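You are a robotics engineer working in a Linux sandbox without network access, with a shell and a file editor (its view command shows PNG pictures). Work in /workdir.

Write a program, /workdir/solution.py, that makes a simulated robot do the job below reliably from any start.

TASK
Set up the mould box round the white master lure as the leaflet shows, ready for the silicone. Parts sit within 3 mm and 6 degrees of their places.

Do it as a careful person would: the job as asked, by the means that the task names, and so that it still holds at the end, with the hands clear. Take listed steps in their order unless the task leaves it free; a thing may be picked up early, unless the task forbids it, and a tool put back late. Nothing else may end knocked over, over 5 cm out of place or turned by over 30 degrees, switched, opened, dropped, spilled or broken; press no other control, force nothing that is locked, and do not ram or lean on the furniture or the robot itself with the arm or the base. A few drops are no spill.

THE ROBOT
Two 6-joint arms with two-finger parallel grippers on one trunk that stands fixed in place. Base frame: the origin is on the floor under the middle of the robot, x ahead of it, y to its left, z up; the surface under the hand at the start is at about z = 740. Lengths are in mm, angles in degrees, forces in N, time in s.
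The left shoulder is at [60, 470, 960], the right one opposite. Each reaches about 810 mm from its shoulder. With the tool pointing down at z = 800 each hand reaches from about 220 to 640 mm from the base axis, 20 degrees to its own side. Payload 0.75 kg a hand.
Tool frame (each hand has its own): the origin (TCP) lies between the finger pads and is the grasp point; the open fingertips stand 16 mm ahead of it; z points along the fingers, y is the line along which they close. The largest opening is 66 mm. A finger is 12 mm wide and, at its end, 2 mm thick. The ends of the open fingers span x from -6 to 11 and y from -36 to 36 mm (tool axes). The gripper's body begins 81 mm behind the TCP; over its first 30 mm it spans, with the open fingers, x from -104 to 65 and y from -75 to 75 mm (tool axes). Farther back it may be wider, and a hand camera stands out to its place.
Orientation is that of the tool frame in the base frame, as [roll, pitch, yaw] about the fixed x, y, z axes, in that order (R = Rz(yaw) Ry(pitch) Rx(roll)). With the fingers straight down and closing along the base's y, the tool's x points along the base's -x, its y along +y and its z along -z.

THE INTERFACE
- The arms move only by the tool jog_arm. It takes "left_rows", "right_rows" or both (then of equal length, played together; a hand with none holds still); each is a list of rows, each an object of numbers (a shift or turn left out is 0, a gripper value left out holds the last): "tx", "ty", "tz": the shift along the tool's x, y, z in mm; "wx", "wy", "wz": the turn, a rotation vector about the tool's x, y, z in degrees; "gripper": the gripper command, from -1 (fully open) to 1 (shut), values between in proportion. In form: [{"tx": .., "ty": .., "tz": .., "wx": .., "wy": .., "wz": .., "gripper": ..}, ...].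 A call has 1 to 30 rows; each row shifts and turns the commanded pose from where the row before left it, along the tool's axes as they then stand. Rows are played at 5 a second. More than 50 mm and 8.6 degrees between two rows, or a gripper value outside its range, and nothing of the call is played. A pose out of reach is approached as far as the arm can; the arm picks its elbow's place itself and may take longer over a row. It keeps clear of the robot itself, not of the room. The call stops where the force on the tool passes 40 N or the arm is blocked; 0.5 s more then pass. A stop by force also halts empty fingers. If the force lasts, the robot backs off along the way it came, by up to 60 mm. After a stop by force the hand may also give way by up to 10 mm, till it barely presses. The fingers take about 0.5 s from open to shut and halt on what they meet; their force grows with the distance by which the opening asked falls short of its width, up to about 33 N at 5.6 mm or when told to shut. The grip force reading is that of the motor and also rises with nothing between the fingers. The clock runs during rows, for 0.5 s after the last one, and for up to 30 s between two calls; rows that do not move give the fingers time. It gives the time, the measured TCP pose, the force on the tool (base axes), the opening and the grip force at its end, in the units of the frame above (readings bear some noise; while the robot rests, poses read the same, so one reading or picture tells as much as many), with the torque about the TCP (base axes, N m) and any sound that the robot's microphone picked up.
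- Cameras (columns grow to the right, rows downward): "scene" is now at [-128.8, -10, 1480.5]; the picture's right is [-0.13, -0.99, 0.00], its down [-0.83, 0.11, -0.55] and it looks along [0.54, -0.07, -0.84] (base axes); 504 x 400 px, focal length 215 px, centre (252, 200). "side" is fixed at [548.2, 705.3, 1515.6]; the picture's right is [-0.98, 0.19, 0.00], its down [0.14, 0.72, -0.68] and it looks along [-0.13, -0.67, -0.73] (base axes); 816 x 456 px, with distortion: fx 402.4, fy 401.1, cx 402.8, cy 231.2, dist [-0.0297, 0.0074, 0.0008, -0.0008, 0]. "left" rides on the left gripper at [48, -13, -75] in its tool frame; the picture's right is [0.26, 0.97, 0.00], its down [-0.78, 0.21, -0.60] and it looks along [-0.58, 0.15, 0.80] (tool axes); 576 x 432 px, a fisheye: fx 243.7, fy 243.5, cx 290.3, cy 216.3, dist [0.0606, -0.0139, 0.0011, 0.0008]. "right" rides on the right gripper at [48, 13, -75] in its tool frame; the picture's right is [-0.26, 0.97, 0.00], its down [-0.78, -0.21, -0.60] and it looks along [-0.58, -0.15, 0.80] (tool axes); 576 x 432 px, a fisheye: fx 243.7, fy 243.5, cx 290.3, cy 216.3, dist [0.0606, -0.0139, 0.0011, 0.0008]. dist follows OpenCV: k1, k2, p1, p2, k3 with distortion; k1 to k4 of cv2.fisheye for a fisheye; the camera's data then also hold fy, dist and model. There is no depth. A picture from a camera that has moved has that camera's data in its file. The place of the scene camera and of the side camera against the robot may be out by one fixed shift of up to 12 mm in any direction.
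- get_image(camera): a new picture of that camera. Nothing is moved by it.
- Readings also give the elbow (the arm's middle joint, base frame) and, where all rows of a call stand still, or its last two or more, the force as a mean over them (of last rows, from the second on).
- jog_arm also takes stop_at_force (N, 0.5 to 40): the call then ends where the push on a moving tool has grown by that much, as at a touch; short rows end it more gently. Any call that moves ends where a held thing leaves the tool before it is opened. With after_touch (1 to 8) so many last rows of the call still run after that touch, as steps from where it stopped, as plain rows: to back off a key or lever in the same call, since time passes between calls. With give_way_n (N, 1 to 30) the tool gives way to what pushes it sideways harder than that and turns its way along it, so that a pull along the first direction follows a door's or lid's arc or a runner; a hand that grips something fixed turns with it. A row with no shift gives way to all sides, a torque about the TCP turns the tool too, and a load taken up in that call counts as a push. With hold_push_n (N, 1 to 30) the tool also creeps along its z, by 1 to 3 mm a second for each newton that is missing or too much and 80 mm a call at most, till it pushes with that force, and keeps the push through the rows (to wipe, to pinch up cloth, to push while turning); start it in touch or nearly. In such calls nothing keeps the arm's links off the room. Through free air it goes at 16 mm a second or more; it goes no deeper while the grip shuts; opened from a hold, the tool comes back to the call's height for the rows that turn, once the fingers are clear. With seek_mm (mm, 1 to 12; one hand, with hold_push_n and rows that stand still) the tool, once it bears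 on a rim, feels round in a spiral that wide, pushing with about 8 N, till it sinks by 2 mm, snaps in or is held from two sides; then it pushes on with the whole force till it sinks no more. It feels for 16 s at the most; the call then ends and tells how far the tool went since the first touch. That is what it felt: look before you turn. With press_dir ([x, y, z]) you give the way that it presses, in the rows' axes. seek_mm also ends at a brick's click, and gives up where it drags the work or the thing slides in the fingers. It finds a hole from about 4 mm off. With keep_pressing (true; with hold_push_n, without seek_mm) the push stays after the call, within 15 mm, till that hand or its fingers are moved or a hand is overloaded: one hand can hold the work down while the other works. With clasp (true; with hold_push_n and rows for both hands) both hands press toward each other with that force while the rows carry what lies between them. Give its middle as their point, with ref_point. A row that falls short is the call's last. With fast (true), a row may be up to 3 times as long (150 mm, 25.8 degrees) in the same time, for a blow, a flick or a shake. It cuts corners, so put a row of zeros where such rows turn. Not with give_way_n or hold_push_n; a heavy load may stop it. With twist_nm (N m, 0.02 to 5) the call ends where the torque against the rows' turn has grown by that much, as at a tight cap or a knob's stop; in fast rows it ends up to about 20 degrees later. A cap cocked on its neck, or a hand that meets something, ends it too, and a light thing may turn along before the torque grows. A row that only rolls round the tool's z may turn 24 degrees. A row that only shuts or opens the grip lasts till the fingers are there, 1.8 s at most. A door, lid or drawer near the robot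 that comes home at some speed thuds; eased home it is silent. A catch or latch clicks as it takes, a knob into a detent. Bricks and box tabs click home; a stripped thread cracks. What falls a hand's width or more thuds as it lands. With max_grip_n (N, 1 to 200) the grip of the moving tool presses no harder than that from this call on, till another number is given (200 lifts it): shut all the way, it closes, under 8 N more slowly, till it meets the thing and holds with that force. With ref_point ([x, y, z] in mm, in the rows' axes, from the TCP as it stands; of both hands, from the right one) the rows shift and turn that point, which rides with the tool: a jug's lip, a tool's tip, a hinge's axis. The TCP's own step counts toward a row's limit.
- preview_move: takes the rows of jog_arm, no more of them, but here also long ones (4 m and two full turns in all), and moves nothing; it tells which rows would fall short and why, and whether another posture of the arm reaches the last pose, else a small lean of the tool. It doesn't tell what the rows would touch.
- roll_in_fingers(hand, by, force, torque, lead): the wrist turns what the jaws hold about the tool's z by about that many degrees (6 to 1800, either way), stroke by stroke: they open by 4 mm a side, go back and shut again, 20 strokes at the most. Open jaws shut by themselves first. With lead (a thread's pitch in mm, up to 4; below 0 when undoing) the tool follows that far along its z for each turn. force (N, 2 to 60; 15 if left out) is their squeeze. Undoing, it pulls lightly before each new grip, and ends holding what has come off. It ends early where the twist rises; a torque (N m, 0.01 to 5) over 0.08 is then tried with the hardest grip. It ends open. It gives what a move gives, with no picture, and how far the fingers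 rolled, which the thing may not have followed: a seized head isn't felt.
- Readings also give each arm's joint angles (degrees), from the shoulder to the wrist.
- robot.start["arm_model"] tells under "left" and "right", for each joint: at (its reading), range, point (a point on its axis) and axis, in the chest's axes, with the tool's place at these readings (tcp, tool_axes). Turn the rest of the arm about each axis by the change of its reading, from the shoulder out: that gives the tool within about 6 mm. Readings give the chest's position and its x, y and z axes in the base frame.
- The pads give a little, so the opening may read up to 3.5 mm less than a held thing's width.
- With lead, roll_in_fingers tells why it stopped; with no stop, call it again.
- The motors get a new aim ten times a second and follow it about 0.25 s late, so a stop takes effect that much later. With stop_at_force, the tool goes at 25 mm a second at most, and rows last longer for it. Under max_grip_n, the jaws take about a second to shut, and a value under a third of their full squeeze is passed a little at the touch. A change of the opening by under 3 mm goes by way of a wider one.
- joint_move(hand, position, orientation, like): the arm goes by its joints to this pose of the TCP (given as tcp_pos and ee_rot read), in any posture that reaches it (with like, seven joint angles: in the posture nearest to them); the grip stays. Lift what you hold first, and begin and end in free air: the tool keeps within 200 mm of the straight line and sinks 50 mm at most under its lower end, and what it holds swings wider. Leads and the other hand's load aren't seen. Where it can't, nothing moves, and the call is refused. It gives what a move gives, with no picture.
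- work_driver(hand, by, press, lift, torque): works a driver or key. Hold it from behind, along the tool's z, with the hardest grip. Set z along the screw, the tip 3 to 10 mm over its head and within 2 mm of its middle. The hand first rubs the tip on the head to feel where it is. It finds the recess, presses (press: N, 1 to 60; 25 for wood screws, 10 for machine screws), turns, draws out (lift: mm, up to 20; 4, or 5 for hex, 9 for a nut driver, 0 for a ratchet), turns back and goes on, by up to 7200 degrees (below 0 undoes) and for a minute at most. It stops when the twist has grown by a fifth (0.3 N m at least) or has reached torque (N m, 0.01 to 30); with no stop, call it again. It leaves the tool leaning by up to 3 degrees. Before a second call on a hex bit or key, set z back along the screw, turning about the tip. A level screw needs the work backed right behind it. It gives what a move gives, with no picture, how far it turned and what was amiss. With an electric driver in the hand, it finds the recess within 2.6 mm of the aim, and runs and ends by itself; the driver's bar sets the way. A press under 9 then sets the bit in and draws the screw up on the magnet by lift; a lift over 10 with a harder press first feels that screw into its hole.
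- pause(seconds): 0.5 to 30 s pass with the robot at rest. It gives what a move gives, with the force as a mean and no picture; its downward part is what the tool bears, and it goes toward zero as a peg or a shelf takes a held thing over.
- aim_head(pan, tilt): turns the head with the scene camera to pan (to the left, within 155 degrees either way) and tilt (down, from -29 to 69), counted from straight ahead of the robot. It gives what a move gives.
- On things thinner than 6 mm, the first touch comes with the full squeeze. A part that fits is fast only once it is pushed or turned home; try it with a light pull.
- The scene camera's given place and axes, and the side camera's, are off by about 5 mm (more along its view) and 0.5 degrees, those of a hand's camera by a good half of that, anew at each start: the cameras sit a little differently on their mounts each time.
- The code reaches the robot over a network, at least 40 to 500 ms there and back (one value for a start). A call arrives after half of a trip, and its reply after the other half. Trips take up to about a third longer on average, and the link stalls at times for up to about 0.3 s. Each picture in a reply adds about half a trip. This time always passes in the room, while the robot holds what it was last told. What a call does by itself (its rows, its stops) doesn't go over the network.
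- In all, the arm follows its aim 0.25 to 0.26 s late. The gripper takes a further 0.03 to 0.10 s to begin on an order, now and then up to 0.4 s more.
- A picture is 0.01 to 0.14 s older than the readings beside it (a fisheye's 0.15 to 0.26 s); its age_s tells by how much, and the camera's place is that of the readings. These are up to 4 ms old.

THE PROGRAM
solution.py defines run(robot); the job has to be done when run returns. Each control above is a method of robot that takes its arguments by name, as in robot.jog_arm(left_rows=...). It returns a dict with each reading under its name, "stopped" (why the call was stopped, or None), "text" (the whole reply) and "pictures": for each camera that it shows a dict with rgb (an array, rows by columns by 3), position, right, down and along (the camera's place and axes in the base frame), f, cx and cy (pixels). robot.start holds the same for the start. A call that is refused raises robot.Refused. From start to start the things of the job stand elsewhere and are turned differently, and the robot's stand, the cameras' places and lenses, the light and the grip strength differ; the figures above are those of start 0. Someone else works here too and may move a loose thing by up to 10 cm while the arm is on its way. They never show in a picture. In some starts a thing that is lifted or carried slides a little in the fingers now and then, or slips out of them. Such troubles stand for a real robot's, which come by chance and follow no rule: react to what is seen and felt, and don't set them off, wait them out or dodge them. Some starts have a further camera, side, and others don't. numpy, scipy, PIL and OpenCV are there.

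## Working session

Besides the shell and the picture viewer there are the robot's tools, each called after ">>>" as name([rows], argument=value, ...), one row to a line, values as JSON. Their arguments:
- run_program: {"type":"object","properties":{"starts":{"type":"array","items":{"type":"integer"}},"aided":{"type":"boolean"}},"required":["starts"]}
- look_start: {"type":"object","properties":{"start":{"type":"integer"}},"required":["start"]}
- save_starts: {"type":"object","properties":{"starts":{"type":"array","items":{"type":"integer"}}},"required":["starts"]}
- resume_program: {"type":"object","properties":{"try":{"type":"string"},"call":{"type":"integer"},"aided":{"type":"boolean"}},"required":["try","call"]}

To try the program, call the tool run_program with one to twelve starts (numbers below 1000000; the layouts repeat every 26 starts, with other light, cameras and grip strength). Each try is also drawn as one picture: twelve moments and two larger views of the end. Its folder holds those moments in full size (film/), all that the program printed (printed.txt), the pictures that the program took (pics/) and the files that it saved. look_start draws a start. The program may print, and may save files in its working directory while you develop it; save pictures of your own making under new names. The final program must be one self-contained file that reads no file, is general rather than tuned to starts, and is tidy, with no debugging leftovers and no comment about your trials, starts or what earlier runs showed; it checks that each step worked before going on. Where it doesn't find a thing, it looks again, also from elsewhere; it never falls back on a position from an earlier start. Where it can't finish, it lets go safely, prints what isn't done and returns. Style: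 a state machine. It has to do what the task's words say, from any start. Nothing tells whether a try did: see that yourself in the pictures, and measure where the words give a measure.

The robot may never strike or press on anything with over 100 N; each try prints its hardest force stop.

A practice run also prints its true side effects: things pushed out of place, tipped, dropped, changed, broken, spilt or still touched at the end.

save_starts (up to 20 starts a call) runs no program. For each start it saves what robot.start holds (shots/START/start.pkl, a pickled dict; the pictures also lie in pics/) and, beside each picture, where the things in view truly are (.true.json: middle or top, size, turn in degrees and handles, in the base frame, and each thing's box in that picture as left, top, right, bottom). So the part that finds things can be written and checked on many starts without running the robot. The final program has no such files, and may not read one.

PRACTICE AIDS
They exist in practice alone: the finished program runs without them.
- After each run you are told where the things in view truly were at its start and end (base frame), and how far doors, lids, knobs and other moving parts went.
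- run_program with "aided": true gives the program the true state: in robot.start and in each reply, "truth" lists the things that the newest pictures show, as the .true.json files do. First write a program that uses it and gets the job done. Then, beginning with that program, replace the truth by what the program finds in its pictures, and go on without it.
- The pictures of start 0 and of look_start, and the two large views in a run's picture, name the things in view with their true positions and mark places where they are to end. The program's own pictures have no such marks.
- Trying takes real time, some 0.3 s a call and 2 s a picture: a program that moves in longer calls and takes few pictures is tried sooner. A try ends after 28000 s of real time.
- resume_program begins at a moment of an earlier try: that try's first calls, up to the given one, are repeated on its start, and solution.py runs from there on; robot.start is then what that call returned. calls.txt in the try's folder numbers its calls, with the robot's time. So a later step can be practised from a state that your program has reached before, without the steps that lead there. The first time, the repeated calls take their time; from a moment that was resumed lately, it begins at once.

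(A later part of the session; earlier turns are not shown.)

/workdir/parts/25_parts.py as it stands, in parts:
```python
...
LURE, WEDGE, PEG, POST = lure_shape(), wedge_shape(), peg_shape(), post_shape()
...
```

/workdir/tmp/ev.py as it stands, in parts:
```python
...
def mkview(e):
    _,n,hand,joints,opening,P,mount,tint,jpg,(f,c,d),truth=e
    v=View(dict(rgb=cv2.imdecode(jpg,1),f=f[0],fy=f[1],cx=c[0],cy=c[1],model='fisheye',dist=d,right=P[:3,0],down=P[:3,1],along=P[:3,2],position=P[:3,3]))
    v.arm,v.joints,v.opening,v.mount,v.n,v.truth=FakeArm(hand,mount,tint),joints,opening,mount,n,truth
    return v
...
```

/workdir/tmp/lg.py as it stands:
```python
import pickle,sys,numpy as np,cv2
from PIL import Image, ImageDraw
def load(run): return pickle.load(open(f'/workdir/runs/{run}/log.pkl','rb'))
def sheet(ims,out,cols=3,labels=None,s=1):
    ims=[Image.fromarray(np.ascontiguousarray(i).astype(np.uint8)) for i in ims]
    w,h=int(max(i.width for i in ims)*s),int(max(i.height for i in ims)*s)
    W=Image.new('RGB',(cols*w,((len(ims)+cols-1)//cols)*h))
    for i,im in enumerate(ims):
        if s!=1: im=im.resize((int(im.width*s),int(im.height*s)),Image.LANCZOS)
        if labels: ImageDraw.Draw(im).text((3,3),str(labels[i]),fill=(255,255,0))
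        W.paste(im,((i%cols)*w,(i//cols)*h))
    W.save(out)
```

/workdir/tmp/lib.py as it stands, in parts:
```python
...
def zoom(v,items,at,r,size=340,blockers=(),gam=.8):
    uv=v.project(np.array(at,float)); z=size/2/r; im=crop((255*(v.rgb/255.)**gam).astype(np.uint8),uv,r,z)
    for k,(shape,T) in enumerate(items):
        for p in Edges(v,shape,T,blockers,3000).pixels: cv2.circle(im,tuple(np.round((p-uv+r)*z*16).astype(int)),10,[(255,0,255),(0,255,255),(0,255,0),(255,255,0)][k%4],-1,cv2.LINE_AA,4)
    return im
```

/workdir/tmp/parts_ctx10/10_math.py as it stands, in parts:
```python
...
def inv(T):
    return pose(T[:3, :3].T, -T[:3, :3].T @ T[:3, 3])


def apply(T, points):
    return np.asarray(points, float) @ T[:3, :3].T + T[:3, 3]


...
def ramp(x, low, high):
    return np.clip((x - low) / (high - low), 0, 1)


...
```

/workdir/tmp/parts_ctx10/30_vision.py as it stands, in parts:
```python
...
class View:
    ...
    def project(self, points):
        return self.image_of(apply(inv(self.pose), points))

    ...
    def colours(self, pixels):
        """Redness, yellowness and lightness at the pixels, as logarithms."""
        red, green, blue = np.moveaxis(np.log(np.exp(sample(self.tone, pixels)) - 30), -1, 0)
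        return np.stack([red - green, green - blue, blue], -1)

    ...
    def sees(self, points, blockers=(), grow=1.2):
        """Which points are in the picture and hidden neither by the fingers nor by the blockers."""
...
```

```bash
cd /workdir && cat parts/60_planner.py; cat tmp/d1.py tmp/d2.py tmp/ev.py tmp/lib.py tmp/ed.py
```

```text
# ---------------------------------------------------------------- planning

CRUISE = 835.
EXTRA_LEG = 5.
TAKING, LEAVING = (16, 10, 6), (10, 7, 4.5)


class Stop(collections.namedtuple('Stop', 'arm pose grip askew width opening')):
    """A part's pose with the grip on it and the step by which the open fingers are askew to that."""

    @property
    def tool(self):
        return self.pose @ self.grip @ at_tip(self.askew)


def drawn_back(arm, tools):
    """The two poses by which a hand leaves a meeting with the other: back along its fingers, then off to its own side."""
    back = tools @ shift(0, 0, -RISE)
    return back, shift(0, -80 * HANDS[arm.hand], 0) @ back


def awkwardness(arm, tools, slack=0.):
    q, room = arm.joints_for(tools), from_robot(tools)
    allowed = np.all([room > 3] + [np.abs(q - refused).max(-1) > 10 for refused in arm.refused], 0)
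    return np.where(allowed, strain(q, slack) + 3 * ramp(-room, -20, -3), np.inf)


def posture_costs(arm, kind, tools, widths, floor):
    """What speaks against each tool pose, apart from the things round it."""
    low = np.array([(x, s * y, z, r) for s in (1, -1) for x, y, z, r in (
        (-1.2, 2, 16, 0), (9, 2, 16, 0), (17.5, 30, -51, 10), (-27, 9, -57, 0))] + [(50, 0, -88, 18), (-88, 0, -108, 18)])
    above = (tools[..., 2, :3] @ low[:, :3].T + tools[..., 2, 3:] - low[:, 3]).min(-1) - np.abs(tools[..., 2, 1]) * widths / 2 - floor
    lean = np.degrees(np.arccos(np.clip(-tools[..., 2, 2], -1, 1)))
    lifted = [shift(0, 0, kind.rise) @ tools @ at_tip(np.r_[0, 0, 0, 0, -pitch, 0]) for pitch in {0, kind.pitch}]
    awkward = np.max([awkwardness(arm, tools)] + [awkwardness(arm, over, 5) for over in lifted], 0)
    return np.where(above > -.6, awkward + (lean / 40) ** 2, np.inf)


def elbow_room(obstacles, arm, tool, width, margins):
    """The best opening with which to come down to, or go up from, a grip, and the cost of its tightness."""
    way = [shift(0, 0, z) @ tool for z in (0, 6, 14, 28, RISE)]
    body = obstacles.from_body(arm.hand, way[::2])
    if body < 3:
        return width, np.inf
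    closed, options = obstacles.from_fingers(way[:1], width), []
    for margin in margins:
        opening = min(FULLY_OPEN, width + margin)
        room = min(closed, obstacles.from_fingers(way, opening))
        options.append(((max(4 - room, 0) / 2.2) ** 2 + (margins[0] - margin) / 8 if room > -.7 else np.inf, opening))
        if room >= min(4, closed):
            break
    cost, opening = min(options)
    return opening, cost + (max(14 - body, 0) / 7) ** 2


class Station:
    """Poses at which a part may be taken or left, with the cost of each arm, symmetry and grip there."""

    def __init__(self, kind, poses, arms, obstacles, margins, held=None, skews=None, drop=0):
        self.kind, self.poses, self.arms, self.obstacles, self.margins = kind, np.array(poses), arms, obstacles, margins
        self.lift = shift(0, 0, drop + kind.drop * (margins is LEAVING))
        self.grips, self.widths, self.grip_costs = (
            (kind.grips, kind.widths, kind.grip_costs) if held is None else (held.grip[None], np.array([held.width]), 0))
        self.skews = np.zeros((len(poses), 3)) if skews is None else np.array(skews)
        holds = kind.symmetries[:, None] @ self.grips @ shift(TIP)
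        self.costs = np.zeros((len(arms), len(poses), *holds.shape[:2]), np.float32)
        for some in (slice(first, first + 40) for first in range(0, len(poses), 40)):
            floors = (self.poses[some, 2, :3] @ kind.cloud.T + self.poses[some, 2, 3:]).min(1)[:, None, None]
            tips = self.lift @ self.poses[some, None, None] @ holds
            tips[..., :3, :3] = np.array([rot(w) for w in self.skews[some]])[:, None, None] @ tips[..., :3, :3]
            for a, arm in enumerate(arms):
                self.costs[a, some] = posture_costs(arm, kind, tips @ shift(-TIP), self.widths, floors)
        self.costs += (norm(self.skews, axis=1) / 7 + 3 * self.skews.any(1))[:, None, None]
        self.best, self.stops = self.costs.min(2), {}

    def stop(self, a, k, g):
        """The stop for these choices; None if it had yet to be checked for room, which may have changed its cost."""
        s = self.costs[a, k, :, g].argmin()
        if (a, k, s, g) in self.stops:
            return self.stops[a, k, s, g]
        T, skew = self.poses[k] @ self.kind.symmetries[s], np.radians(norm(self.skews[k]))
        width = self.widths[g] / np.cos(skew) + 10 * np.tan(skew)
        stop = Stop(self.arms[a], T, self.grips[g], np.r_[0, 0, 0, self.skews[k] @ (T @ self.grips[g])[:3, :3]], self.widths[g], None)
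        opening, cost = elbow_room(self.obstacles, stop.arm, self.lift @ stop.tool, width, self.margins)
        self.stops[a, k, s, g] = stop._replace(opening=opening)
        self.costs[a, k, s, g] += cost if opening > width + 3 else np.inf
        self.best[a, k, g] = self.costs[a, k, :, g].min()
        return None

    def cheapest(self):
        while self.best.size and np.isfinite(self.best.min()):
            found = self.stop(*np.unravel_index((self.best + self.grip_costs).argmin(), self.best.shape))
            if found:
                return found
        return None

    def options(self, arm):
        """The cost and the best stop for each grip that the arm can use here."""
        a, found = self.arms.index(arm), []
        for g, grip_cost in enumerate(self.grip_costs):
            stop = None
            while not stop and np.isfinite(self.best[a, :, g].min()):
                stop = self.stop(a, self.best[a, :, g].argmin(), g)
            found += [(self.best[a, :, g].min() + grip_cost, stop)] * bool(stop)
        return found


def taking_station(scene, arms, part, but=()):
    kind, lying = part.kind, abs(part.pose[2, 2]) < .5
    skews = [Z * skew for skew in kind.skews if lying or kind.name != 'post' or abs(skew) < 20]
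    skews += [part.pose[:3, 0] * roll for roll in kind.rolls[1:]]
    return Station(kind, [part.pose] * len(skews), arms, Obstacles(scene.things([part, *but])), TAKING, skews=skews)


def free_spots(scene, part, count=1200):
    """Poses on bare, level ground in which the part stands upright, or rests as it does now, or lies if it is a peg on its head."""
    kind, ground, found = part.kind, Obstacles(scene.things([part])), []
    now = kind.levelled(part.pose[:3, :3])
    for R in [np.eye(3)] + [now] * int(now[2, 2] < .5) + [ry(90)] * int(now[2, 2] < -.5 and kind.name == 'peg'):
        cloud = kind.cloud @ R.T
        foot = np.vstack([cloud[:, :2] + 14 * unit(cloud[:, :2]), cloud[::3, :2], cloud[::3, :2] / 2, (0, 0)])
        xy = np.r_[RNG.uniform((260, -200), (600, 200), (3 * count, 2)), RNG.uniform((260, -520), (660, 460), (2 * count, 2))]
        spots = np.array([pose(rz(RNG.uniform(0, 360)), (x, y, 0)) for x, y in RNG.permutation(xy)])
        points = (foot @ spots[:, :2, :2].transpose(0, 2, 1) + spots[:, None, :2, 3]).reshape(-1, 2)
        floors = ground.floor(points).reshape(len(spots), -1)
        level = (np.ptp(floors, axis=1) < .5) & np.isin(floors[:, 0].round(), (TABLE, BOARD))
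        for other in (other for other in scene.parts if other is not part):
            at = np.einsum('nij,ni->nj', spots[:, :2, :2], other.pose[:2, 3] - spots[:, :2, 3])
            level &= (np.abs(at) > np.abs(cloud[:, :2]).max(0) + 24).any(1)
        spots[:, 2, 3] = floors[:, 0] - cloud[:, 2].min()
        found += list(spots[level][:max(150, 2 * count * 105 // (len(kind.symmetries) * len(kind.grips)))] @ pose(R))
    return found


def cheapest_chain(start, seat, spots=None):
    """The cost and the stops of the best way to the seat, by up to two spots where the part is set down between."""
    grip_costs = start.grip_costs
    while True:
        held, rested = [start.best.min(1) + grip_costs], []
        for _ in range(2 if spots and len(spots.poses) else 0):
            rested.append((held[-1][:, None] + spots.best).min((0, 2)) + EXTRA_LEG)
            held.append((rested[-1][:, None] + spots.best).min(1) + grip_costs)
        totals = np.array(held) + seat.best.min(1)
        if not np.isfinite(totals.min()):
            return np.inf, []
        legs, a, g = np.unravel_index(totals.argmin(), totals.shape)
        chain = [(seat, a, seat.best[a, :, g].argmin(), g)]
        for leg in reversed(range(legs)):
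            k = (rested[leg] + spots.best[a, :, g]).argmin()
            chain.append((spots, a, k, g))
            a, g = np.unravel_index((held[leg] + spots.best[:, k]).argmin(), held[leg].shape)
            chain.append((spots, a, k, g))
        chain.append((start, a, start.best[a, :, g].argmin(), g))
        stops = [station.stop(a, k, g) for station, a, k, g in reversed(chain)]
        if all(stops):
            return totals.min(), stops


def pairing_costs(kind, gives, takes):
    """The cost of each grip of one hand with each symmetry and grip of the other; infinite where the hands would meet."""
    def balls(stops, symmetries):
        sets = [(stop.grip, hand_balls(stop.width + 12)) for _, stop in stops]
        return np.array([[apply(S @ grip, b[:, :3]) for grip, b in sets] for S in symmetries], np.float32)

    radii, theirs = hand_balls(0)[:, 3], balls(takes, kind.symmetries)
    room = np.array([(cdist(theirs.reshape(-1, 3), own) - radii).min(1).reshape(theirs.shape[:3]) - radii
                     for own in balls(gives, [np.eye(4)])[0]]).min(3)
    costs = np.array([cost for cost, _ in gives])[:, None, None] + [cost for cost, _ in takes]
    return np.where(room > 3, costs + 2 * ramp(-room, -20, -3), np.inf)


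def meeting_poses(grips, count=300):
    """Poses in the air for a part with the left and the right hand on it, each wrist toward its own side."""
    left, right = (apply(grip, (0, 0, -WRIST_TO_TCP)) for grip in grips)
    across = unit(left - right)
    up = unit(np.cross(np.cross(across, left + right), across))
    R = Rotation.from_rotvec(RNG.normal(size=(count, 3)) * (20, 25, 25), degrees=True).as_matrix()
    poses = np.tile(np.eye(4), (count, 1, 1))
    poses[:, :3, :3] = R @ np.array([np.cross(across, up), across, up])
    poses[:, :3, 3] = RNG.uniform((330, -100, 860), (500, 100, 980), (count, 3))
    return poses


def plan_hand_over(scene, part, gives, taker, seat):
    """How the part is best passed to the other hand: the cost, the giver's choice, and both hands' stops in the air."""
    kind, giver = part.kind, gives[0][1].arm
    takes = seat.options(taker)
    if not takes and seat.options(giver):
        relays = [(cost, Stop(taker, None, grip, None, width, None)) for cost, grip, width in zip(kind.grip_costs, kind.grips, kind.widths)]
        takes = [(cost + EXTRA_LEG, stop) for cost, (_, stop) in zip(pairing_costs(kind, relays, seat.options(giver)).min((1, 2)), relays)]
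    best, obstacles = (np.inf, None, None, None), Obstacles(scene.things([part]))
    costs = pairing_costs(kind, gives, takes) if takes else np.zeros(0)
    for flat in np.argsort(costs, axis=None)[:400]:
        i, s, j = np.unravel_index(flat, costs.shape)
        if not costs[i, s, j] < best[0] - 1:
            break
        give, take, S = gives[i][1], takes[j][1], kind.symmetries[s]
        grips = {giver: give.grip, taker: S @ take.grip}
        poses = meeting_poses([grips[arm] for arm in seat.arms])
        awkward = sum(awkwardness(arm, tools) / 3 for arm, grip in grips.items() for tools in (poses @ grip, *drawn_back(arm, poses @ grip)))
        awkward[(poses[:, 2, :3] @ kind.cloud.T).min(1) + poses[:, 2, 3] < CRUISE] = np.inf
        T, cost = poses[awkward.argmin()], costs[i, s, j] + awkward.min()
        if cost < best[0] and min(obstacles.from_body(arm.hand, [T @ grip]) for arm, grip in grips.items()) > 20:
            best = cost, give, *(Stop(arm, at, stop.grip, np.zeros(6), stop.width, min(FULLY_OPEN, stop.width + 14))
                                 for arm, at, stop in ((giver, T, give), (taker, T @ S, take)))
    return best


Errand = collections.namedtuple('Errand', 'part place take spot passed')


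def plan_detour(scene, arms, part, place, start, seat, limit):
    """A way for a part that no hand takes straight to its seat at less than the limit: by the table or from hand to hand."""
    if not part.kind.wall:
        spots = Station(part.kind, free_spots(scene, part), arms, start.obstacles, TAKING[:2])
        stops = cheapest_chain(start, seat, spots)[1]
        if stops:
            return Errand(part, place, stops[0], stops[1].pose if len(stops) > 2 else None, False)
    ways = [plan_hand_over(scene, part, start.options(giver), taker, seat) for giver, taker in (arms, arms[::-1]) if start.options(giver)]
    cost, take, _, _ = min(ways, key=lambda way: way[0], default=(np.inf,) * 4)
    return Errand(part, place, take, None, True) if cost + EXTRA_LEG < limit else None


def plan(scene, arms, parts, places):
    """Shares out the parts among the places; gives the errand to do first."""
    starts = [taking_station(scene, arms, part) for part in parts]
    around = Obstacles(scene.things(parts if len(parts) == 1 else ()))
    seats = [Station(place.kind, scene.seats(place), arms, around, LEAVING) for place in places]
    chains = [[cheapest_chain(start, seat) for seat in seats] for start in starts]
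    costs = np.array([[min(cost, 2 * EXTRA_LEG + 4) for cost, _ in row] for row in chains])
    for i, j in sorted(zip(*linear_sum_assignment(costs)), key=lambda pair: -costs[pair]):
        cost, stops = chains[i][j]
        errand = cost > EXTRA_LEG + 1 and plan_detour(scene, arms, parts[i], places[j], starts[i], seats[j], cost)
        if errand or stops:
            return errand or Errand(parts[i], places[j], stops[0], None, False)
    return None


def plan_clearing(scene, arms, part):
    """A loose neighbour that keeps the hands from a part, with the errand that takes it well out of the way."""
    loose = sorted((other for other in scene.parts if not other.place), key=lambda other: norm(other.pose[:3, 3] - part.pose[:3, 3]))
    for other in loose[1:4] * (not taking_station(scene, arms, part).cheapest()):
        if taking_station(scene, arms, part, [other]).cheapest():
            busy = np.array([thing.pose[:3, 3] for thing in scene.parts])
            spots = sorted(free_spots(scene, other), key=lambda T: -norm(busy - T[:3, 3], axis=1).min())
            start = taking_station(scene, arms, other)
            stops = cheapest_chain(start, Station(other.kind, spots[:len(spots) // 3], arms, start.obstacles, TAKING[:2]))[1]
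            if stops:
                return Errand(other, None, stops[0], stops[1].pose, False)
    return None


def carried_points(arm):
    tips = [TIP + (x, y, 0) for x in (-5, 5) for y in (-35, 35)]
    return np.vstack([tips, apply(arm.hold, arm.part.kind.cloud)]) if arm.part else np.array(tips)


def raised(arm, q, height):
    """The posture straight above q in which all that the hand carries is at least so high."""
    T = arm.tool_at(q)
    lift = height - apply(T, carried_points(arm))[:, 2].min()
    if lift < 3:
        return q
    q = arm.joints_for(shift(0, 0, lift) @ T)
    stretch = max(24 - q[2], 0)
    return np.clip(q + stretch * np.array([0, -.5, 1, 0, -.5, 0]), (-170, -90, 0, -170, 14, -172), (170, 90, 160, 170, 112, 172))


def way_room(obstacles, arm, postures):
    """The least distance from anything that the hand keeps on its way through the postures."""
    tools = [arm.tool_at(a + (b - a) * share) for a, b in zip(postures, postures[1:])
             for share in np.linspace(0, 1, 2 + int(np.abs(b - a).max() / 2.5))]
    carried = obstacles.distance(np.vstack([apply(T, carried_points(arm)) for T in tools])).min()
    return min(carried, obstacles.from_fingers(tools, arm.opening), obstacles.from_body(arm.hand, tools), from_robot(np.array(tools)).min() + 18)


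def route(things, arm, goal):
    """Joint waypoints that lead over all the things to the goal."""
    obstacles, ways = Obstacles(things), []
    ends = min(way_room(obstacles, arm, [q, q]) for q in (arm.joints, goal))
    far = norm(arm.tool_at(goal)[:3, 3] - arm.tool[:3, 3]) > 40 or np.abs(goal - arm.joints).max() > 12
    for detour, height in itertools.product((0, .5, 1), (0, CRUISE, CRUISE + 40, CRUISE + 90)[int(far):]):
        first, last = raised(arm, arm.joints, height), raised(arm, goal, height)
        middle = raised(arm, (first + last) / 2 * (1 - detour) + detour * np.r_[(first + last)[0] / 2, arm.home[1:3], (first + last)[3:] / 2], height)
        way = [first, *[middle] * (detour > 0), last, last, goal]
        room = way_room(obstacles, arm, [arm.joints] + way)
        crossing = way_room(obstacles, arm, way[:-1])
        if room > min(8, ends - 1.5) and crossing > (18 if far else min(8, ends - 1.5)):
            return way
        ways.append((min(room + 8, crossing), way))
    room, way = max(ways, key=lambda option: option[0])
    if room < 4:
        raise Setback('there is no clear way for the arm')
    return way


def viewpoint(scene, arms, points, distances, but=(), eye=None, count=3000):
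    """The arm and tool pose that show the most of the points, from the nearest or else from the given eye."""
    options = []
    for arm in arms:
        leans = Rotation.from_rotvec(RNG.normal(size=(count, 3)) * (20, 20, 0), degrees=True)
        tools = np.tile(np.eye(4), (count, 1, 1))
        tools[:, :3, :3] = (leans * Rotation.from_rotvec(RNG.uniform(-180, 180, (count, 1)) * Z, degrees=True)).as_matrix() @ DOWN
        ahead = np.c_[np.full(count, 30), np.zeros(count), RNG.uniform(*distances, count) - 75]
        aimed = RNG.choice(points, count) - np.einsum('nij,nj->ni', tools[:, :3, :3], ahead)
        tools[:, :3, 3] = aimed if eye is None else eye - tools[:, :3, :3] @ arm.mount[:3, 3]
        costs = awkwardness(arm, tools)
        options += [(arm, tools[i], costs[i]) for i in np.flatnonzero(costs < 2)[:120]]

    def gain(option, blockers=()):
        arm, tool, cost = option
        view = arm.imagine(tool)
        near = np.minimum(1.2 * distances[0] / norm(points - view.eye, axis=1), 1) ** 2
        return (view.sees(points, blockers, 2) * near).sum() / (1 + .15 * cost)

    obstacles = Obstacles(scene.things())
    clear = (o for o in sorted(options, key=gain, reverse=True)
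             if min(obstacles.from_fingers([o[1]], FULLY_OPEN), obstacles.from_body(o[0].hand, [o[1]])) > 20)
    best = max(itertools.islice(clear, 12), key=lambda o: gain(o, scene.things(but)), default=None)
    return best and best[:2]


"""dataset of views of the plate with pegs seated / not seated"""
from ev import *
import glob
def cases(run):
    ev=events(run); V=views_of(ev); last={}
    for e in ev:
        if e[0]=='match' and e[2]=='assembly' and (e[1] not in last or e[5]>last[e[1]][5]): last[e[1]]=e
    for n,m in last.items():
        if m[5]<.6 or m[6]<60 or V[n][4]<12: continue
        tr=V[n][-1]; pl=[t for t in tr if t['name']=='mould plate']; bd=[t for t in tr if t['name']=='parting bed']
        if not pl or not bd or norm(np.array(pl[0]['centre'][:2])-bd[0]['centre'][:2])>3: continue
        P=m[4]; flip=abs((heading(P[:,0])-bd[0]['yaw']+180)%360-180)>90
        B=P@pose(rz(180*flip),(0,0,PLATE_TOP-RECESS_DEPTH+8)); TB=pose(rz(bd[0]['yaw']),bd[0]['centre'])
        things=[(PLATE,P),(BED,B)]; pegs=[]
        for t in tr:
            rel=apply(inv(TB),np.array(t['centre'],float))
            if abs(rel[0])>140 or abs(rel[1])>65: continue
            k={'master lure':'lure','sprue wedge':'wedge','grooved corner post':'post','long mould wall':'long wall','short mould wall':'short wall'}.get(t['name'])
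            if k: things.append((KINDS[k].shape,B@pose(rz(t['yaw']-bd[0]['yaw']),rel)))
            if 'peg' in t['name']: pegs.append((rel,t['tilt']))
        seats=[]
        for x,y in HOLES:
            near=[(r,t) for r,t in pegs if norm(r[:2]-(x,y))<16]
            lab='empty' if not near else 'seated' if norm(near[0][0]-(x,y,10))<2.6 and (near[0][1]<8 or near[0][1]>172) else 'wrong'
            seats.append((B@shift(x,y,10),lab))
        yield dict(run=run,n=n,view=V[n],vpose=m[7],things=things,seats=seats)
if __name__=='__main__':
    D=[c for d in sorted(glob.glob('/workdir/runs/01[789]_*')+glob.glob('/workdir/runs/020_*')) for c in cases(d.split('/')[-1])]
    pickle.dump(D,open('/workdir/tmp/d1.pkl','wb')); print(len(D),collections.Counter(l for c in D for _,l in c['seats']))
from ev import *
D=pickle.load(open('d1.pkl','rb')); rng=np.random.default_rng(1); out=[]
G=np.array([(x,y,-1.6) for x in np.arange(-22,22.1,.8) for y in np.arange(-22,22.1,.8) if x*x+y*y<22**2])
for c in D:
    if rng.random()>.3 and not any(l=='wrong' for _,l in c['seats']): continue
    v=mkview(c['view']); v.pose=c['vpose']
    for i,(T,lab) in enumerate(c['seats']):
        d=norm(v.eye-T[:3,3])
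        if d>260 or lab=='empty' and rng.random()>.3: continue
        bl=c['things']+[(PEG,S) for j,(S,l) in enumerate(c['seats']) if j!=i and l!='empty']
        m=locate(PEG,T,[v],spread_about(T,T,(1.5,1.5,1,1.5,1.5,1.5)),bl,3)
        if m.count<12: continue
        pts=apply(m.pose,G); ok=v.sees(pts,bl,.2); ins=PEG.hides(apply(inv(m.pose),v.eye),G)
        col=(v.colours(v.project(pts)[None])[0]-v.arm.tint)
        core=PEG.hides(apply(inv(m.pose),v.eye),G,-.8); halo=PEG.hides(apply(inv(m.pose),v.eye),G,1.)
        out.append(dict(run=c['run'],n=c['n'],i=i,lab=lab,d=d,score=m.score,count=m.count,col=col[ok].astype(np.float32),ins=ins[ok],core=core[ok],halo=halo[ok],full=ins.sum(),T=m.pose,a=angle(v.eye-T[:3,3],Z)))
pickle.dump(out,open('d2.pkl','wb'))
for lab in ('seated','empty','wrong'):
    s=np.array([o['score'] for o in out if o['lab']==lab]); print(lab,len(s),np.percentile(s,[0,2,10,25,50,75,90,98,100]))
"""usage: ev.py RUN p1 p2 ... [z=zoom r=radius]  -> tmp/a.png : logged views with the fits drawn"""
import sys; sys.path.insert(0,'/workdir/tmp')
from lib import *
class FakeArm:
    def __init__(s,hand,mount,tint): s.hand,s.mount,s.tint=hand,mount,tint
    def place_view(s,v): return v
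SH={n:k.shape for n,k in KINDS.items()}|LANDMARKS|{'room':ROOM,'leaflet':LEAFLET,'assembly':PLATE}
def events(run): return pickle.load(open(f'/workdir/runs/{run}/ev.pkl','rb'))
def mkview(e):
    _,n,hand,joints,opening,P,mount,tint,jpg,(f,c,d),truth=e
    v=View(dict(rgb=cv2.imdecode(jpg,1),f=f[0],fy=f[1],cx=c[0],cy=c[1],model='fisheye',dist=d,right=P[:3,0],down=P[:3,1],along=P[:3,2],position=P[:3,3]))
    v.arm,v.joints,v.opening,v.mount,v.n,v.truth=FakeArm(hand,mount,tint),joints,opening,mount,n,truth
    return v
def views_of(ev): return {e[1]:e for e in ev if e[0]=='view'}
def show(spec,out='/workdir/tmp/a.png',r=None,cols=3,plain=False,size=480):
    ims,labs=[],[]
    for run,ns in spec:
        ev=events(run); V=views_of(ev)
        for n in ns:
            if n not in V: continue
            v=mkview(V[n]); last={}
            for e in ev:
                if e[0]=='match' and e[1]==n and e[2]: last[e[2]]=e
            items=[] if plain else [(SH[k],v.pose@inv(e[7])@e[4]) for k,e in last.items()]
            if r: ims.append(zoom(v,items,apply(v.tool,TIP),r,size))
            else:
                im=None
                for i,it in enumerate(items): im=draw(v,[it],1,im,[(255,0,255),(0,255,255),(0,255,0),(255,255,0)][i%4])
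                ims.append(im if im is not None else draw(v,[],1))
            labs.append(f'{run} p{n} {v.arm.hand} '+' '.join('%s %.2f/%d'%(k,e[5],e[6]) for k,e in last.items()))
    sheet(ims,out,cols,labs)
if __name__=='__main__':
    spec,kw=[],{}
    for a in sys.argv[1:]:
        if '=' in a: k,x=a.split('='); kw[k]=eval(x)
        elif 'start' in a: spec.append((a,[]))
        else: spec[-1][1].append(int(a))
    show(spec,**kw)
import glob,os,sys,pickle,time
sys.path.insert(0,'/workdir/tmp')
for _f in sorted(glob.glob('/workdir/parts/[0-8]*.py')): exec(compile(open(_f).read(),_f,'exec'))
from lg import load,sheet
np.set_printoptions(suppress=True,linewidth=200,precision=2)
def reading(r,h): return pose(Rotation.from_euler('xyz', r[h + '_ee_rot'], degrees=True).as_matrix(), r[h + '_tcp_pos'])
def draw(v,items,z=2,im=None,col=(255,0,255),blockers=(),gam=.8):
    if im is None: im=cv2.resize((255*(v.rgb/255.)**gam).astype(np.uint8),None,fx=z,fy=z,interpolation=cv2.INTER_CUBIC)
    for shape,T in items:
        for p in Edges(v,shape,T,blockers,3000).pixels: cv2.circle(im,tuple(np.round(((p+.5)*z-.5)*16).astype(int)),10,col,-1,cv2.LINE_AA,4)
    return im
def crop(im,uv,r,z):
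    M=np.array([[z,0,(r-uv[0])*z],[0,z,(r-uv[1])*z]],float); return cv2.warpAffine(im,M,(int(2*r*z),int(2*r*z)),flags=cv2.INTER_CUBIC)
def zoom(v,items,at,r,size=340,blockers=(),gam=.8):
    uv=v.project(np.array(at,float)); z=size/2/r; im=crop((255*(v.rgb/255.)**gam).astype(np.uint8),uv,r,z)
    for k,(shape,T) in enumerate(items):
        for p in Edges(v,shape,T,blockers,3000).pixels: cv2.circle(im,tuple(np.round((p-uv+r)*z*16).astype(int)),10,[(255,0,255),(0,255,255),(0,255,0),(255,255,0)][k%4],-1,cv2.LINE_AA,4)
    return im
def sub(f,a,b):
    f='/workdir/parts/'+f; s=open(f).read(); assert s.count(a)==1,(f,a,s.count(a)); open(f,'w').write(s.replace(a,b))
def between(f,a,b,new):
    f='/workdir/parts/'+f; s=open(f).read(); i=s.index(a); j=s.index(b,i) if b else len(s); open(f,'w').write(s[:i]+new+s[j:])
```

```bash
cd /workdir/tmp && cat > d5.py <<'E'
from lib import *
D=pickle.load(open('d2.pkl','rb'))
def sc(o,lo,hi):
    b=ramp(o['col'][:,1],lo,hi)*ramp(-o['col'][:,0],-.9,-.6)
    core=o['core']; out=~o['halo']
    if core.sum()<10: return np.nan,np.nan,core.sum()/o['full']
    return b[core].mean(), b[out].sum()/o['full'], core.sum()/o['full']
for lo,hi in ((.25,.45),(.3,.5),(.35,.55)):
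    print(lo,hi)
    for lab in ('seated','empty','wrong'):
        s=np.array([sc(o,lo,hi) for o in D if o['lab']==lab]); s=s[~np.isnan(s[:,0])]
        print(' ',lab,len(s),'in',np.percentile(s[:,0],[0,1,5,25,50,75,95,99,100]),'out',np.percentile(s[:,1],[0,5,25,50,75,95,99,100]))
for o in D:
    a,b,c=sc(o,.3,.5)
    if o['lab']=='wrong' or o['lab']=='seated' and (a<.6 or b>.25) or o['lab']=='empty' and a>.3: print(o['lab'],o['run'],o['n'],o['i'],'d%.0f a%.0f e%.2f/%d in %.2f out %.2f seen %.2f'%(o['d'],o['a'],o['score'],o['count'],a,b,c))
E
python3 d5.py | head -120
```

```text
0.25 0.45
  seated 614 in [0.   0.05 0.32 1.   1.   1.   1.   1.   1.  ] out [0.   0.   0.   0.02 0.15 0.6  2.31 4.11]
  empty 148 in [0.   0.   0.   0.   0.02 0.05 0.11 0.15 0.19] out [0.   0.   0.   0.   0.03 0.21 0.58 0.7 ]
  wrong 43 in [0.   0.01 0.39 0.69 0.82 0.99 1.   1.   1.  ] out [0.   0.01 0.3  0.85 1.1  1.47 1.94 2.03]
0.3 0.5
  seated 614 in [0.   0.02 0.27 0.99 1.   1.   1.   1.   1.  ] out [0.   0.   0.   0.01 0.07 0.35 1.38 2.79]
  empty 148 in [0.   0.   0.   0.   0.   0.02 0.06 0.1  0.14] out [0.   0.   0.   0.   0.   0.08 0.17 0.44]
  wrong 43 in [0.   0.   0.36 0.64 0.79 0.98 1.   1.   1.  ] out [0.   0.01 0.25 0.75 0.96 1.41 1.74 1.76]
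0.35 0.55
  seated 614 in [0.   0.01 0.22 0.97 0.99 1.   1.   1.   1.  ] out [0.   0.   0.   0.   0.03 0.2  0.68 1.58]
  empty 148 in [0.   0.   0.   0.   0.   0.   0.03 0.06 0.1 ] out [0.   0.   0.   0.   0.   0.02 0.06 0.23]
  wrong 43 in [0.   0.   0.33 0.6  0.76 0.96 1.   1.   1.  ] out [0.   0.01 0.21 0.7  0.89 1.36 1.65 1.71]
seated 017_start11 116 2 d122 a3 e1.00/14 in 0.20 out 0.00 seen 0.44
seated 017_start11 117 2 d111 a1 e1.00/13 in 0.25 out 0.00 seen 0.38
seated 017_start11 126 2 d88 a31 e0.69/36 in 1.00 out 0.30 seen 0.70
seated 017_start11 133 0 d118 a5 e0.90/40 in 0.29 out 0.00 seen 0.67
seated 017_start11 134 0 d108 a6 e1.00/40 in 0.26 out 0.00 seen 0.62
seated 017_start16 110 1 d169 a6 e0.86/37 in 0.51 out 0.10 seen 0.64
seated 017_start3 85 2 d140 a29 e0.56/37 in 1.00 out 0.27 seen 0.70
seated 017_start3 115 1 d161 a7 e0.85/37 in 0.20 out 0.00 seen 0.67
seated 017_start6 76 2 d149 a5 e0.50/38 in 0.00 out 0.00 seen 0.67
seated 017_start6 104 3 d156 a12 e0.81/37 in 0.44 out 0.00 seen 0.68
seated 017_start6 136 0 d159 a13 e0.67/37 in 1.00 out 0.46 seen 0.68
seated 017_start6 155 0 d215 a35 e0.75/34 in 1.00 out 0.77 seen 0.71
seated 017_start6 155 2 d178 a8 e0.98/37 in 0.27 out 0.00 seen 0.65
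seated 017_start9 146 1 d170 a31 e0.76/36 in 1.00 out 0.66 seen 0.71
seated 017_start9 158 3 d180 a28 e0.60/37 in 1.00 out 0.75 seen 0.27
seated 018_start11 63 2 d157 a10 e0.90/29 in 0.19 out 0.00 seen 0.67
seated 018_start11 114 0 d108 a7 e0.78/40 in 0.31 out 0.00 seen 0.66
seated 018_start11 163 0 d157 a10 e0.87/36 in 0.52 out 0.00 seen 0.66
seated 018_start11 163 3 d229 a47 e0.67/32 in 0.81 out 0.28 seen 0.73
seated 018_start16 108 2 d139 a10 e0.93/39 in 0.34 out 0.00 seen 0.66
seated 018_start16 169 2 d188 a17 e0.70/36 in 1.00 out 0.48 seen 0.68
seated 018_start18 107 3 d140 a10 e0.92/37 in 0.39 out 0.00 seen 0.66
seated 018_start18 108 3 d131 a10 e1.00/37 in 0.39 out 0.00 seen 0.66
seated 018_start18 111 3 d147 a9 e0.93/37 in 0.36 out 0.00 seen 0.66
seated 018_start18 121 2 d169 a29 e0.66/36 in 1.00 out 0.29 seen 0.46
seated 018_start18 151 2 d163 a30 e0.59/36 in 1.00 out 0.38 seen 0.72
seated 018_start18 155 0 d155 a43 e0.72/31 in 1.00 out 0.25 seen 0.71
seated 018_start22 153 2 d146 a6 e0.91/37 in 0.12 out 0.00 seen 0.65
seated 018_start22 153 3 d150 a14 e1.00/36 in 0.42 out 0.00 seen 0.68
seated 018_start22 195 0 d104 a5 e0.93/40 in 0.33 out 0.00 seen 0.67
seated 018_start22 196 0 d147 a4 e0.78/38 in 0.13 out 0.00 seen 0.65
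seated 018_start3 168 0 d158 a13 e0.84/36 in 1.00 out 0.70 seen 0.68
seated 018_start44 88 3 d152 a8 e0.89/31 in 0.12 out 0.00 seen 0.66
seated 018_start44 106 1 d141 a29 e0.62/36 in 1.00 out 0.34 seen 0.70
seated 018_start6 104 3 d156 a10 e0.59/37 in 0.19 out 0.10 seen 0.64
seated 019_start15 120 0 d153 a4 e0.65/38 in 0.00 out 0.00 seen 0.64
seated 019_start19 123 0 d134 a5 e0.93/38 in 0.20 out 0.00 seen 0.66
seated 019_start19 124 0 d102 a6 e0.93/40 in 0.31 out 0.00 seen 0.67
seated 019_start42 51 0 d157 a11 e1.00/29 in 0.34 out 0.00 seen 0.67
seated 019_start42 99 2 d150 a8 e0.88/37 in 0.31 out 0.00 seen 0.64
seated 019_start42 102 2 d152 a9 e0.89/37 in 0.30 out 0.00 seen 0.66
seated 019_start48 83 3 d119 a7 e0.55/37 in 0.07 out 0.02 seen 0.66
seated 019_start48 123 2 d155 a5 e0.89/38 in 0.03 out 0.00 seen 0.66
seated 019_start48 123 3 d158 a13 e0.88/36 in 0.34 out 0.00 seen 0.67
seated 019_start48 185 0 d160 a10 e0.94/37 in 0.33 out 0.02 seen 0.67
seated 019_start50 92 3 d153 a6 e1.00/38 in 0.26 out 0.00 seen 0.66
seated 019_start50 160 3 d169 a16 e0.87/37 in 1.00 out 0.90 seen 0.67
seated 019_start50 176 1 d176 a8 e0.98/37 in 0.19 out 0.00 seen 0.67
seated 019_start50 239 2 d189 a19 e0.83/37 in 1.00 out 0.25 seen 0.66
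seated 019_start50 239 3 d182 a12 e0.97/36 in 0.49 out 0.00 seen 0.66
seated 019_start70 64 2 d119 a9 e0.65/38 in 0.12 out 0.01 seen 0.64
seated 019_start70 80 2 d113 a10 e0.97/39 in 0.33 out 0.00 seen 0.66
seated 019_start70 92 0 d147 a4 e0.84/38 in 0.09 out 0.06 seen 0.65
seated 020_start26 147 3 d160 a15 e0.68/36 in 1.00 out 1.52 seen 0.68
seated 020_start26 169 3 d171 a28 e0.74/33 in 1.00 out 0.27 seen 0.72
seated 020_start26 170 1 d227 a42 e0.68/32 in 0.98 out 0.54 seen 0.72
seated 020_start26 170 2 d169 a8 e0.93/37 in 0.30 out 0.00 seen 0.64
seated 020_start26 170 3 d168 a5 e0.64/38 in 0.00 out 0.02 seen 0.67
seated 020_start27 88 0 d148 a4 e1.00/18 in 0.00 out 0.00 seen 0.55
seated 020_start27 127 2 d241 a86 e0.98/27 in 0.11 out 0.00 seen 0.51
seated 020_start27 129 2 d238 a86 e0.87/27 in 0.00 out 0.08 seen 0.31
seated 020_start27 129 3 d216 a86 e0.93/30 in 1.00 out 0.40 seen 0.75
seated 020_start27 132 2 d238 a86 e0.87/27 in 0.00 out 0.06 seen 0.40
seated 020_start27 132 3 d216 a86 e0.94/30 in 1.00 out 0.53 seen 0.77
seated 020_start27 136 0 d157 a83 e0.95/13 in 0.57 out 0.01 seen 0.32
seated 020_start27 136 2 d239 a86 e0.88/27 in 0.02 out 0.01 seen 0.43
seated 020_start27 187 3 d110 a12 e0.94/39 in 0.43 out 0.01 seen 0.67
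seated 020_start28 123 0 d149 a5 e0.88/38 in 0.21 out 0.00 seen 0.65
seated 020_start28 124 0 d138 a6 e0.96/38 in 0.22 out 0.00 seen 0.65
seated 020_start28 126 0 d148 a5 e0.96/38 in 0.18 out 0.00 seen 0.65
wrong 020_start30 92 0 d134 a44 e0.54/34 in 0.77 out 0.86 seen 0.72
wrong 020_start30 93 0 d121 a10 e0.48/37 in 0.64 out 0.95 seen 0.28
wrong 020_start30 94 0 d122 a9 e0.40/38 in 0.93 out 0.72 seen 0.67
wrong 020_start30 95 0 d118 a9 e0.46/37 in 0.96 out 1.27 seen 0.66
wrong 020_start30 96 0 d118 a9 e0.49/37 in 0.97 out 1.28 seen 0.65
wrong 020_start30 97 0 d223 a30 e0.32/36 in 0.82 out 0.89 seen 0.71
wrong 020_start30 98 0 d189 a46 e0.70/31 in 0.93 out 0.82 seen 0.67
wrong 020_start30 105 0 d224 a61 e0.36/31 in 0.70 out 0.66 seen 0.78
wrong 020_start30 121 0 d132 a32 e0.23/35 in nan out nan seen 0.00
wrong 020_start30 122 0 d133 a32 e0.49/34 in 0.49 out 0.90 seen 0.71
wrong 020_start30 123 0 d159 a12 e0.57/13 in 0.99 out 0.00 seen 0.13
wrong 020_start30 127 0 d225 a47 e0.55/23 in 0.79 out 0.74 seen 0.70
wrong 020_start30 131 0 d230 a47 e0.61/14 in 0.81 out 0.62 seen 0.69
seated 020_start30 135 2 d135 a20 e0.74/37 in 0.99 out 1.79 seen 0.66
seated 020_start30 136 2 d126 a21 e0.66/37 in 0.99 out 0.78 seen 0.70
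seated 020_start30 137 2 d95 a29 e0.70/37 in 1.00 out 1.19 seen 0.70
seated 020_start30 138 2 d136 a19 e0.79/37 in 1.00 out 1.48 seen 0.68
wrong 020_start30 142 0 d164 a22 e0.49/37 in 1.00 out 1.08 seen 0.68
wrong 020_start30 143 0 d152 a24 e0.42/37 in nan out nan seen 0.02
wrong 020_start30 145 0 d163 a23 e0.58/37 in 1.00 out 0.87 seen 0.50
wrong 020_start30 149 0 d150 a6 e0.44/38 in 0.69 out 1.01 seen 0.65
wrong 020_start30 150 0 d138 a5 e0.40/39 in 0.72 out 1.03 seen 0.65
wrong 020_start30 151 0 d116 a6 e0.27/38 in 0.76 out 0.95 seen 0.68
wrong 020_start30 152 0 d106 a7 e0.46/38 in 0.62 out 0.82 seen 0.10
wrong 020_start30 153 0 d152 a5 e0.47/38 in 0.72 out 1.03 seen 0.65
wrong 020_start30 240 0 d185 a33 e0.38/34 in 0.00 out 1.43 seen 0.71
wrong 020_start30 241 0 d168 a19 e0.52/37 in nan out nan seen 0.00
wrong 020_start30 252 0 d153 a22 e0.37/38 in 0.01 out 1.76 seen 0.72
wrong 020_start31 71 2 d136 a38 e0.60/34 in 1.00 out 0.09 seen 0.70
wrong 020_start31 78 2 d149 a44 e0.58/34 in 0.89 out 0.04 seen 0.72
seated 020_start31 113 3 d138 a12 e1.00/36 in 0.48 out 0.00 seen 0.67
seated 020_start31 168 1 d187 a11 e1.00/36 in 0.34 out 0.00 seen 0.65
seated 020_start31 168 3 d214 a31 e0.70/36 in 1.00 out 0.38 seen 0.71
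wrong 020_start34 61 1 d149 a32 e0.40/35 in 0.99 out 0.75 seen 0.71
wrong 020_start34 68 1 d198 a43 e0.57/13 in 0.87 out 0.58 seen 0.46
wrong 020_start34 77 1 d188 a57 e0.60/30 in 0.47 out 0.21 seen 0.26
wrong 020_start34 82 1 d153 a74 e0.54/26 in 0.99 out 0.09 seen 0.62
wrong 020_start34 83 1 d153 a77 e0.46/24 in 0.99 out 0.01 seen 0.23
```

```bash
cd /workdir/tmp && cat > d6.py <<'E'
from ev import *
D=pickle.load(open('d2.pkl','rb')); C={(c['run'],c['n']):c for c in pickle.load(open('d1.pkl','rb'))}
def sc(o):
    b=ramp(o['col'][:,1],.35,.55)*ramp(-o['col'][:,0],-.9,-.6); core=o['core']
    return (b[core].mean() if core.sum()>9 else np.nan), b[~o['halo']].sum()/o['full']
ims,labs=[],[]
def add(o):
    c=C[o['run'],o['n']]; v=mkview(c['view']); v.pose=c['vpose']; a,b=sc(o)
    ims.append(zoom(v,[],o['T'][:3,3],244*24/o['d'],200)); labs.append('%s %s in%.1f o%.1f'%(o['lab'][0],o['run'][1:3]+o['run'][9:]+'p%d'%o['n'],a,b))
L=[o for o in D if o['lab']=='seated' and sc(o)[1]>.3]
for o in L[:16]: add(o)
L=[o for o in D if o['lab']=='seated' and sc(o)[0]<.15]
for o in L[:8]: add(o)
L=[o for o in D if o['lab']=='empty' and o['a']<15]
for o in L[:8]: add(o)
sheet(ims,'a.png',8,labs)
E
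python3 d6.py
```

```text
(no output)
```

View /workdir/tmp/a.png

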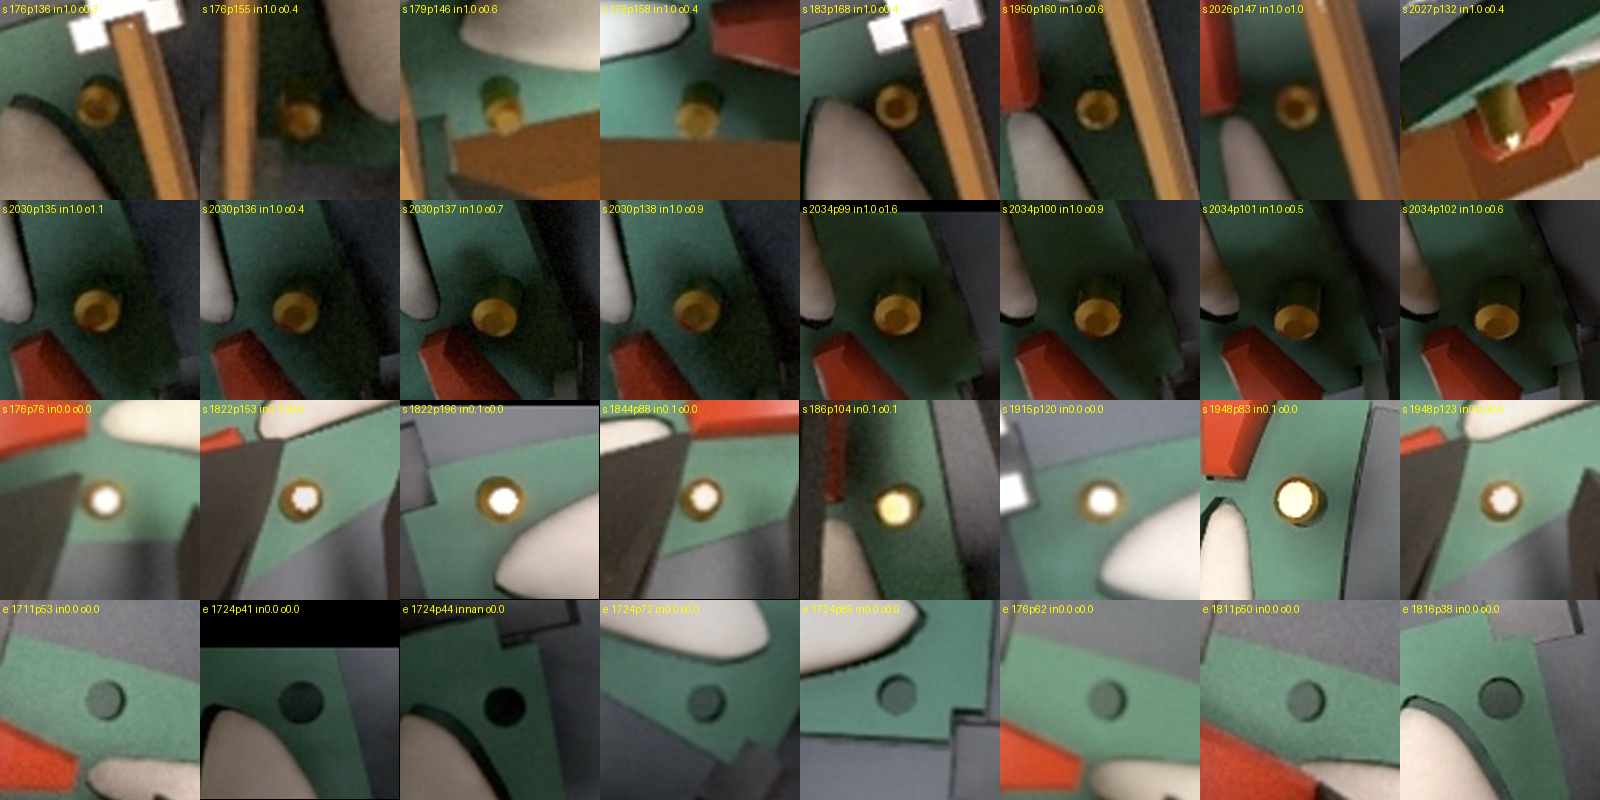

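```bash
cd /workdir/tmp && cat > d7.py <<'E'
from ev import *
D=pickle.load(open('d2.pkl','rb')); C={(c['run'],c['n']):c for c in pickle.load(open('d1.pkl','rb'))}
G=np.array([(x,y,-1.6) for x in np.arange(-20,20.1,1.) for y in np.arange(-20,20.1,1.) if x*x+y*y<20**2])
TOP=np.array([(x,y,10) for x in np.arange(-3,3.1,.75) for y in np.arange(-3,3.1,.75) if x*x+y*y<10])
R=[]; cache={}
for o in D:
    c=C[o['run'],o['n']]
    if (o['run'],o['n']) not in cache: cache.clear(); v=mkview(c['view']); v.pose=c['vpose']; cache[o['run'],o['n']]=v
    v=cache[o['run'],o['n']]; T=o['T']; B=c['things'][1][1]
    bl=c['things'][2:]+[(PEG,S) for j,(S,l) in enumerate(c['seats']) if j!=o['i'] and l!='empty']
    pts=apply(T,G); on=(np.abs(apply(inv(B),pts)[:,:2])<(90,27)).all(1)
    ok=on&v.sees(pts,bl+[(PEG,T)],1.5)
    top=apply(T,TOP); okt=v.sees(top,bl,.5)
    R.append(dict(o,col=None,ins=None,core=None,halo=None,out=(v.colours(v.project(pts)[None])[0]-v.arm.tint)[ok],top=(v.colours(v.project(top)[None])[0]-v.arm.tint)[okt]))
pickle.dump(R,open('d7.pkl','wb'))
E
python3 d7.py; cat > d8.py <<'E'
from lib import *
R=pickle.load(open('d7.pkl','rb'))
F={'red':lambda c:ramp(c[:,0],-.12,-.02),'red0':lambda c:ramp(c[:,0],-.05,.05),'both':lambda c:ramp(c[:,0],-.15,-.05)*ramp(c[:,1],.25,.45),'sum':lambda c:ramp(c[:,0]+c[:,1],.25,.45),'sum2':lambda c:ramp(c[:,0]+c[:,1],.35,.55)}
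for k,f in F.items():
    print(k)
    for lab in ('seated','empty','wrong'):
        L=[o for o in R if o['lab']==lab and len(o['top'])>20]
        print(' ',lab,len(L),'top',np.percentile([f(o['top']).mean() for o in L],[0,1,2,5,25,50,75,95,99,100]),'out',np.percentile([f(o['out']).sum() for o in L],[0,5,25,50,75,90,95,99,100]).round())
E
python3 d8.py
```

```text
red
  seated 665 top [0.42 0.75 0.8  0.9  1.   1.   1.   1.   1.   1.  ] out [  0.   0.   0.   1.   6.  18.  27.  62. 291.]
  empty 191 top [0.   0.   0.   0.   0.   0.   0.   0.2  0.79 0.95] out [ 0.  0.  0.  0.  2.  9. 18. 31. 47.]
  wrong 49 top [0.   0.   0.   0.   0.53 0.96 1.   1.   1.   1.  ] out [  0.   0.  30.  43.  89. 105. 113. 125. 126.]
red0
  seated 665 top [0.15 0.3  0.38 0.52 0.97 1.   1.   1.   1.   1.  ] out [  0.   0.   0.   0.   2.   9.  15.  41. 200.]
  empty 191 top [0.   0.   0.   0.   0.   0.   0.   0.07 0.26 0.68] out [ 0.  0.  0.  0.  0.  3.  8. 23. 41.]
  wrong 49 top [0.   0.   0.   0.   0.31 0.87 0.99 1.   1.   1.  ] out [  0.   0.  27.  37.  73. 100. 104. 119. 119.]
both
  seated 665 top [0.   0.   0.03 0.14 0.94 0.99 1.   1.   1.   1.  ] out [ 0.  0.  0.  0.  0.  1.  3. 16. 71.]
  empty 191 top [0. 0. 0. 0. 0. 0. 0. 0. 0. 0.] out [0. 0. 0. 0. 0. 0. 0. 4. 8.]
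  wrong 49 top [0.   0.   0.   0.   0.18 0.64 0.95 1.   1.   1.  ] out [  0.   0.  26.  40.  75. 103. 106. 119. 122.]
sum
  seated 665 top [0.   0.02 0.11 0.21 0.97 1.   1.   1.   1.   1.  ] out [  0.   0.   0.   0.   0.   2.   8.  25. 162.]
  empty 191 top [0.   0.   0.   0.   0.   0.   0.   0.   0.   0.09] out [ 0.  0.  0.  0.  0.  0.  0.  4. 13.]
  wrong 49 top [0.   0.   0.   0.   0.21 0.77 0.95 1.   1.   1.  ] out [  0.   0.  26.  41.  77. 103. 107. 121. 122.]
sum2
  seated 665 top [0.   0.   0.03 0.14 0.93 0.99 1.   1.   1.   1.  ] out [  0.   0.   0.   0.   0.   0.   3.  17. 128.]
  empty 191 top [0.   0.   0.   0.   0.   0.   0.   0.   0.   0.06] out [0. 0. 0. 0. 0. 0. 0. 3. 8.]
  wrong 49 top [0.   0.   0.   0.   0.15 0.58 0.94 1.   1.   1.  ] out [  0.   0.  24.  38.  72.  98. 102. 114. 118.]
```

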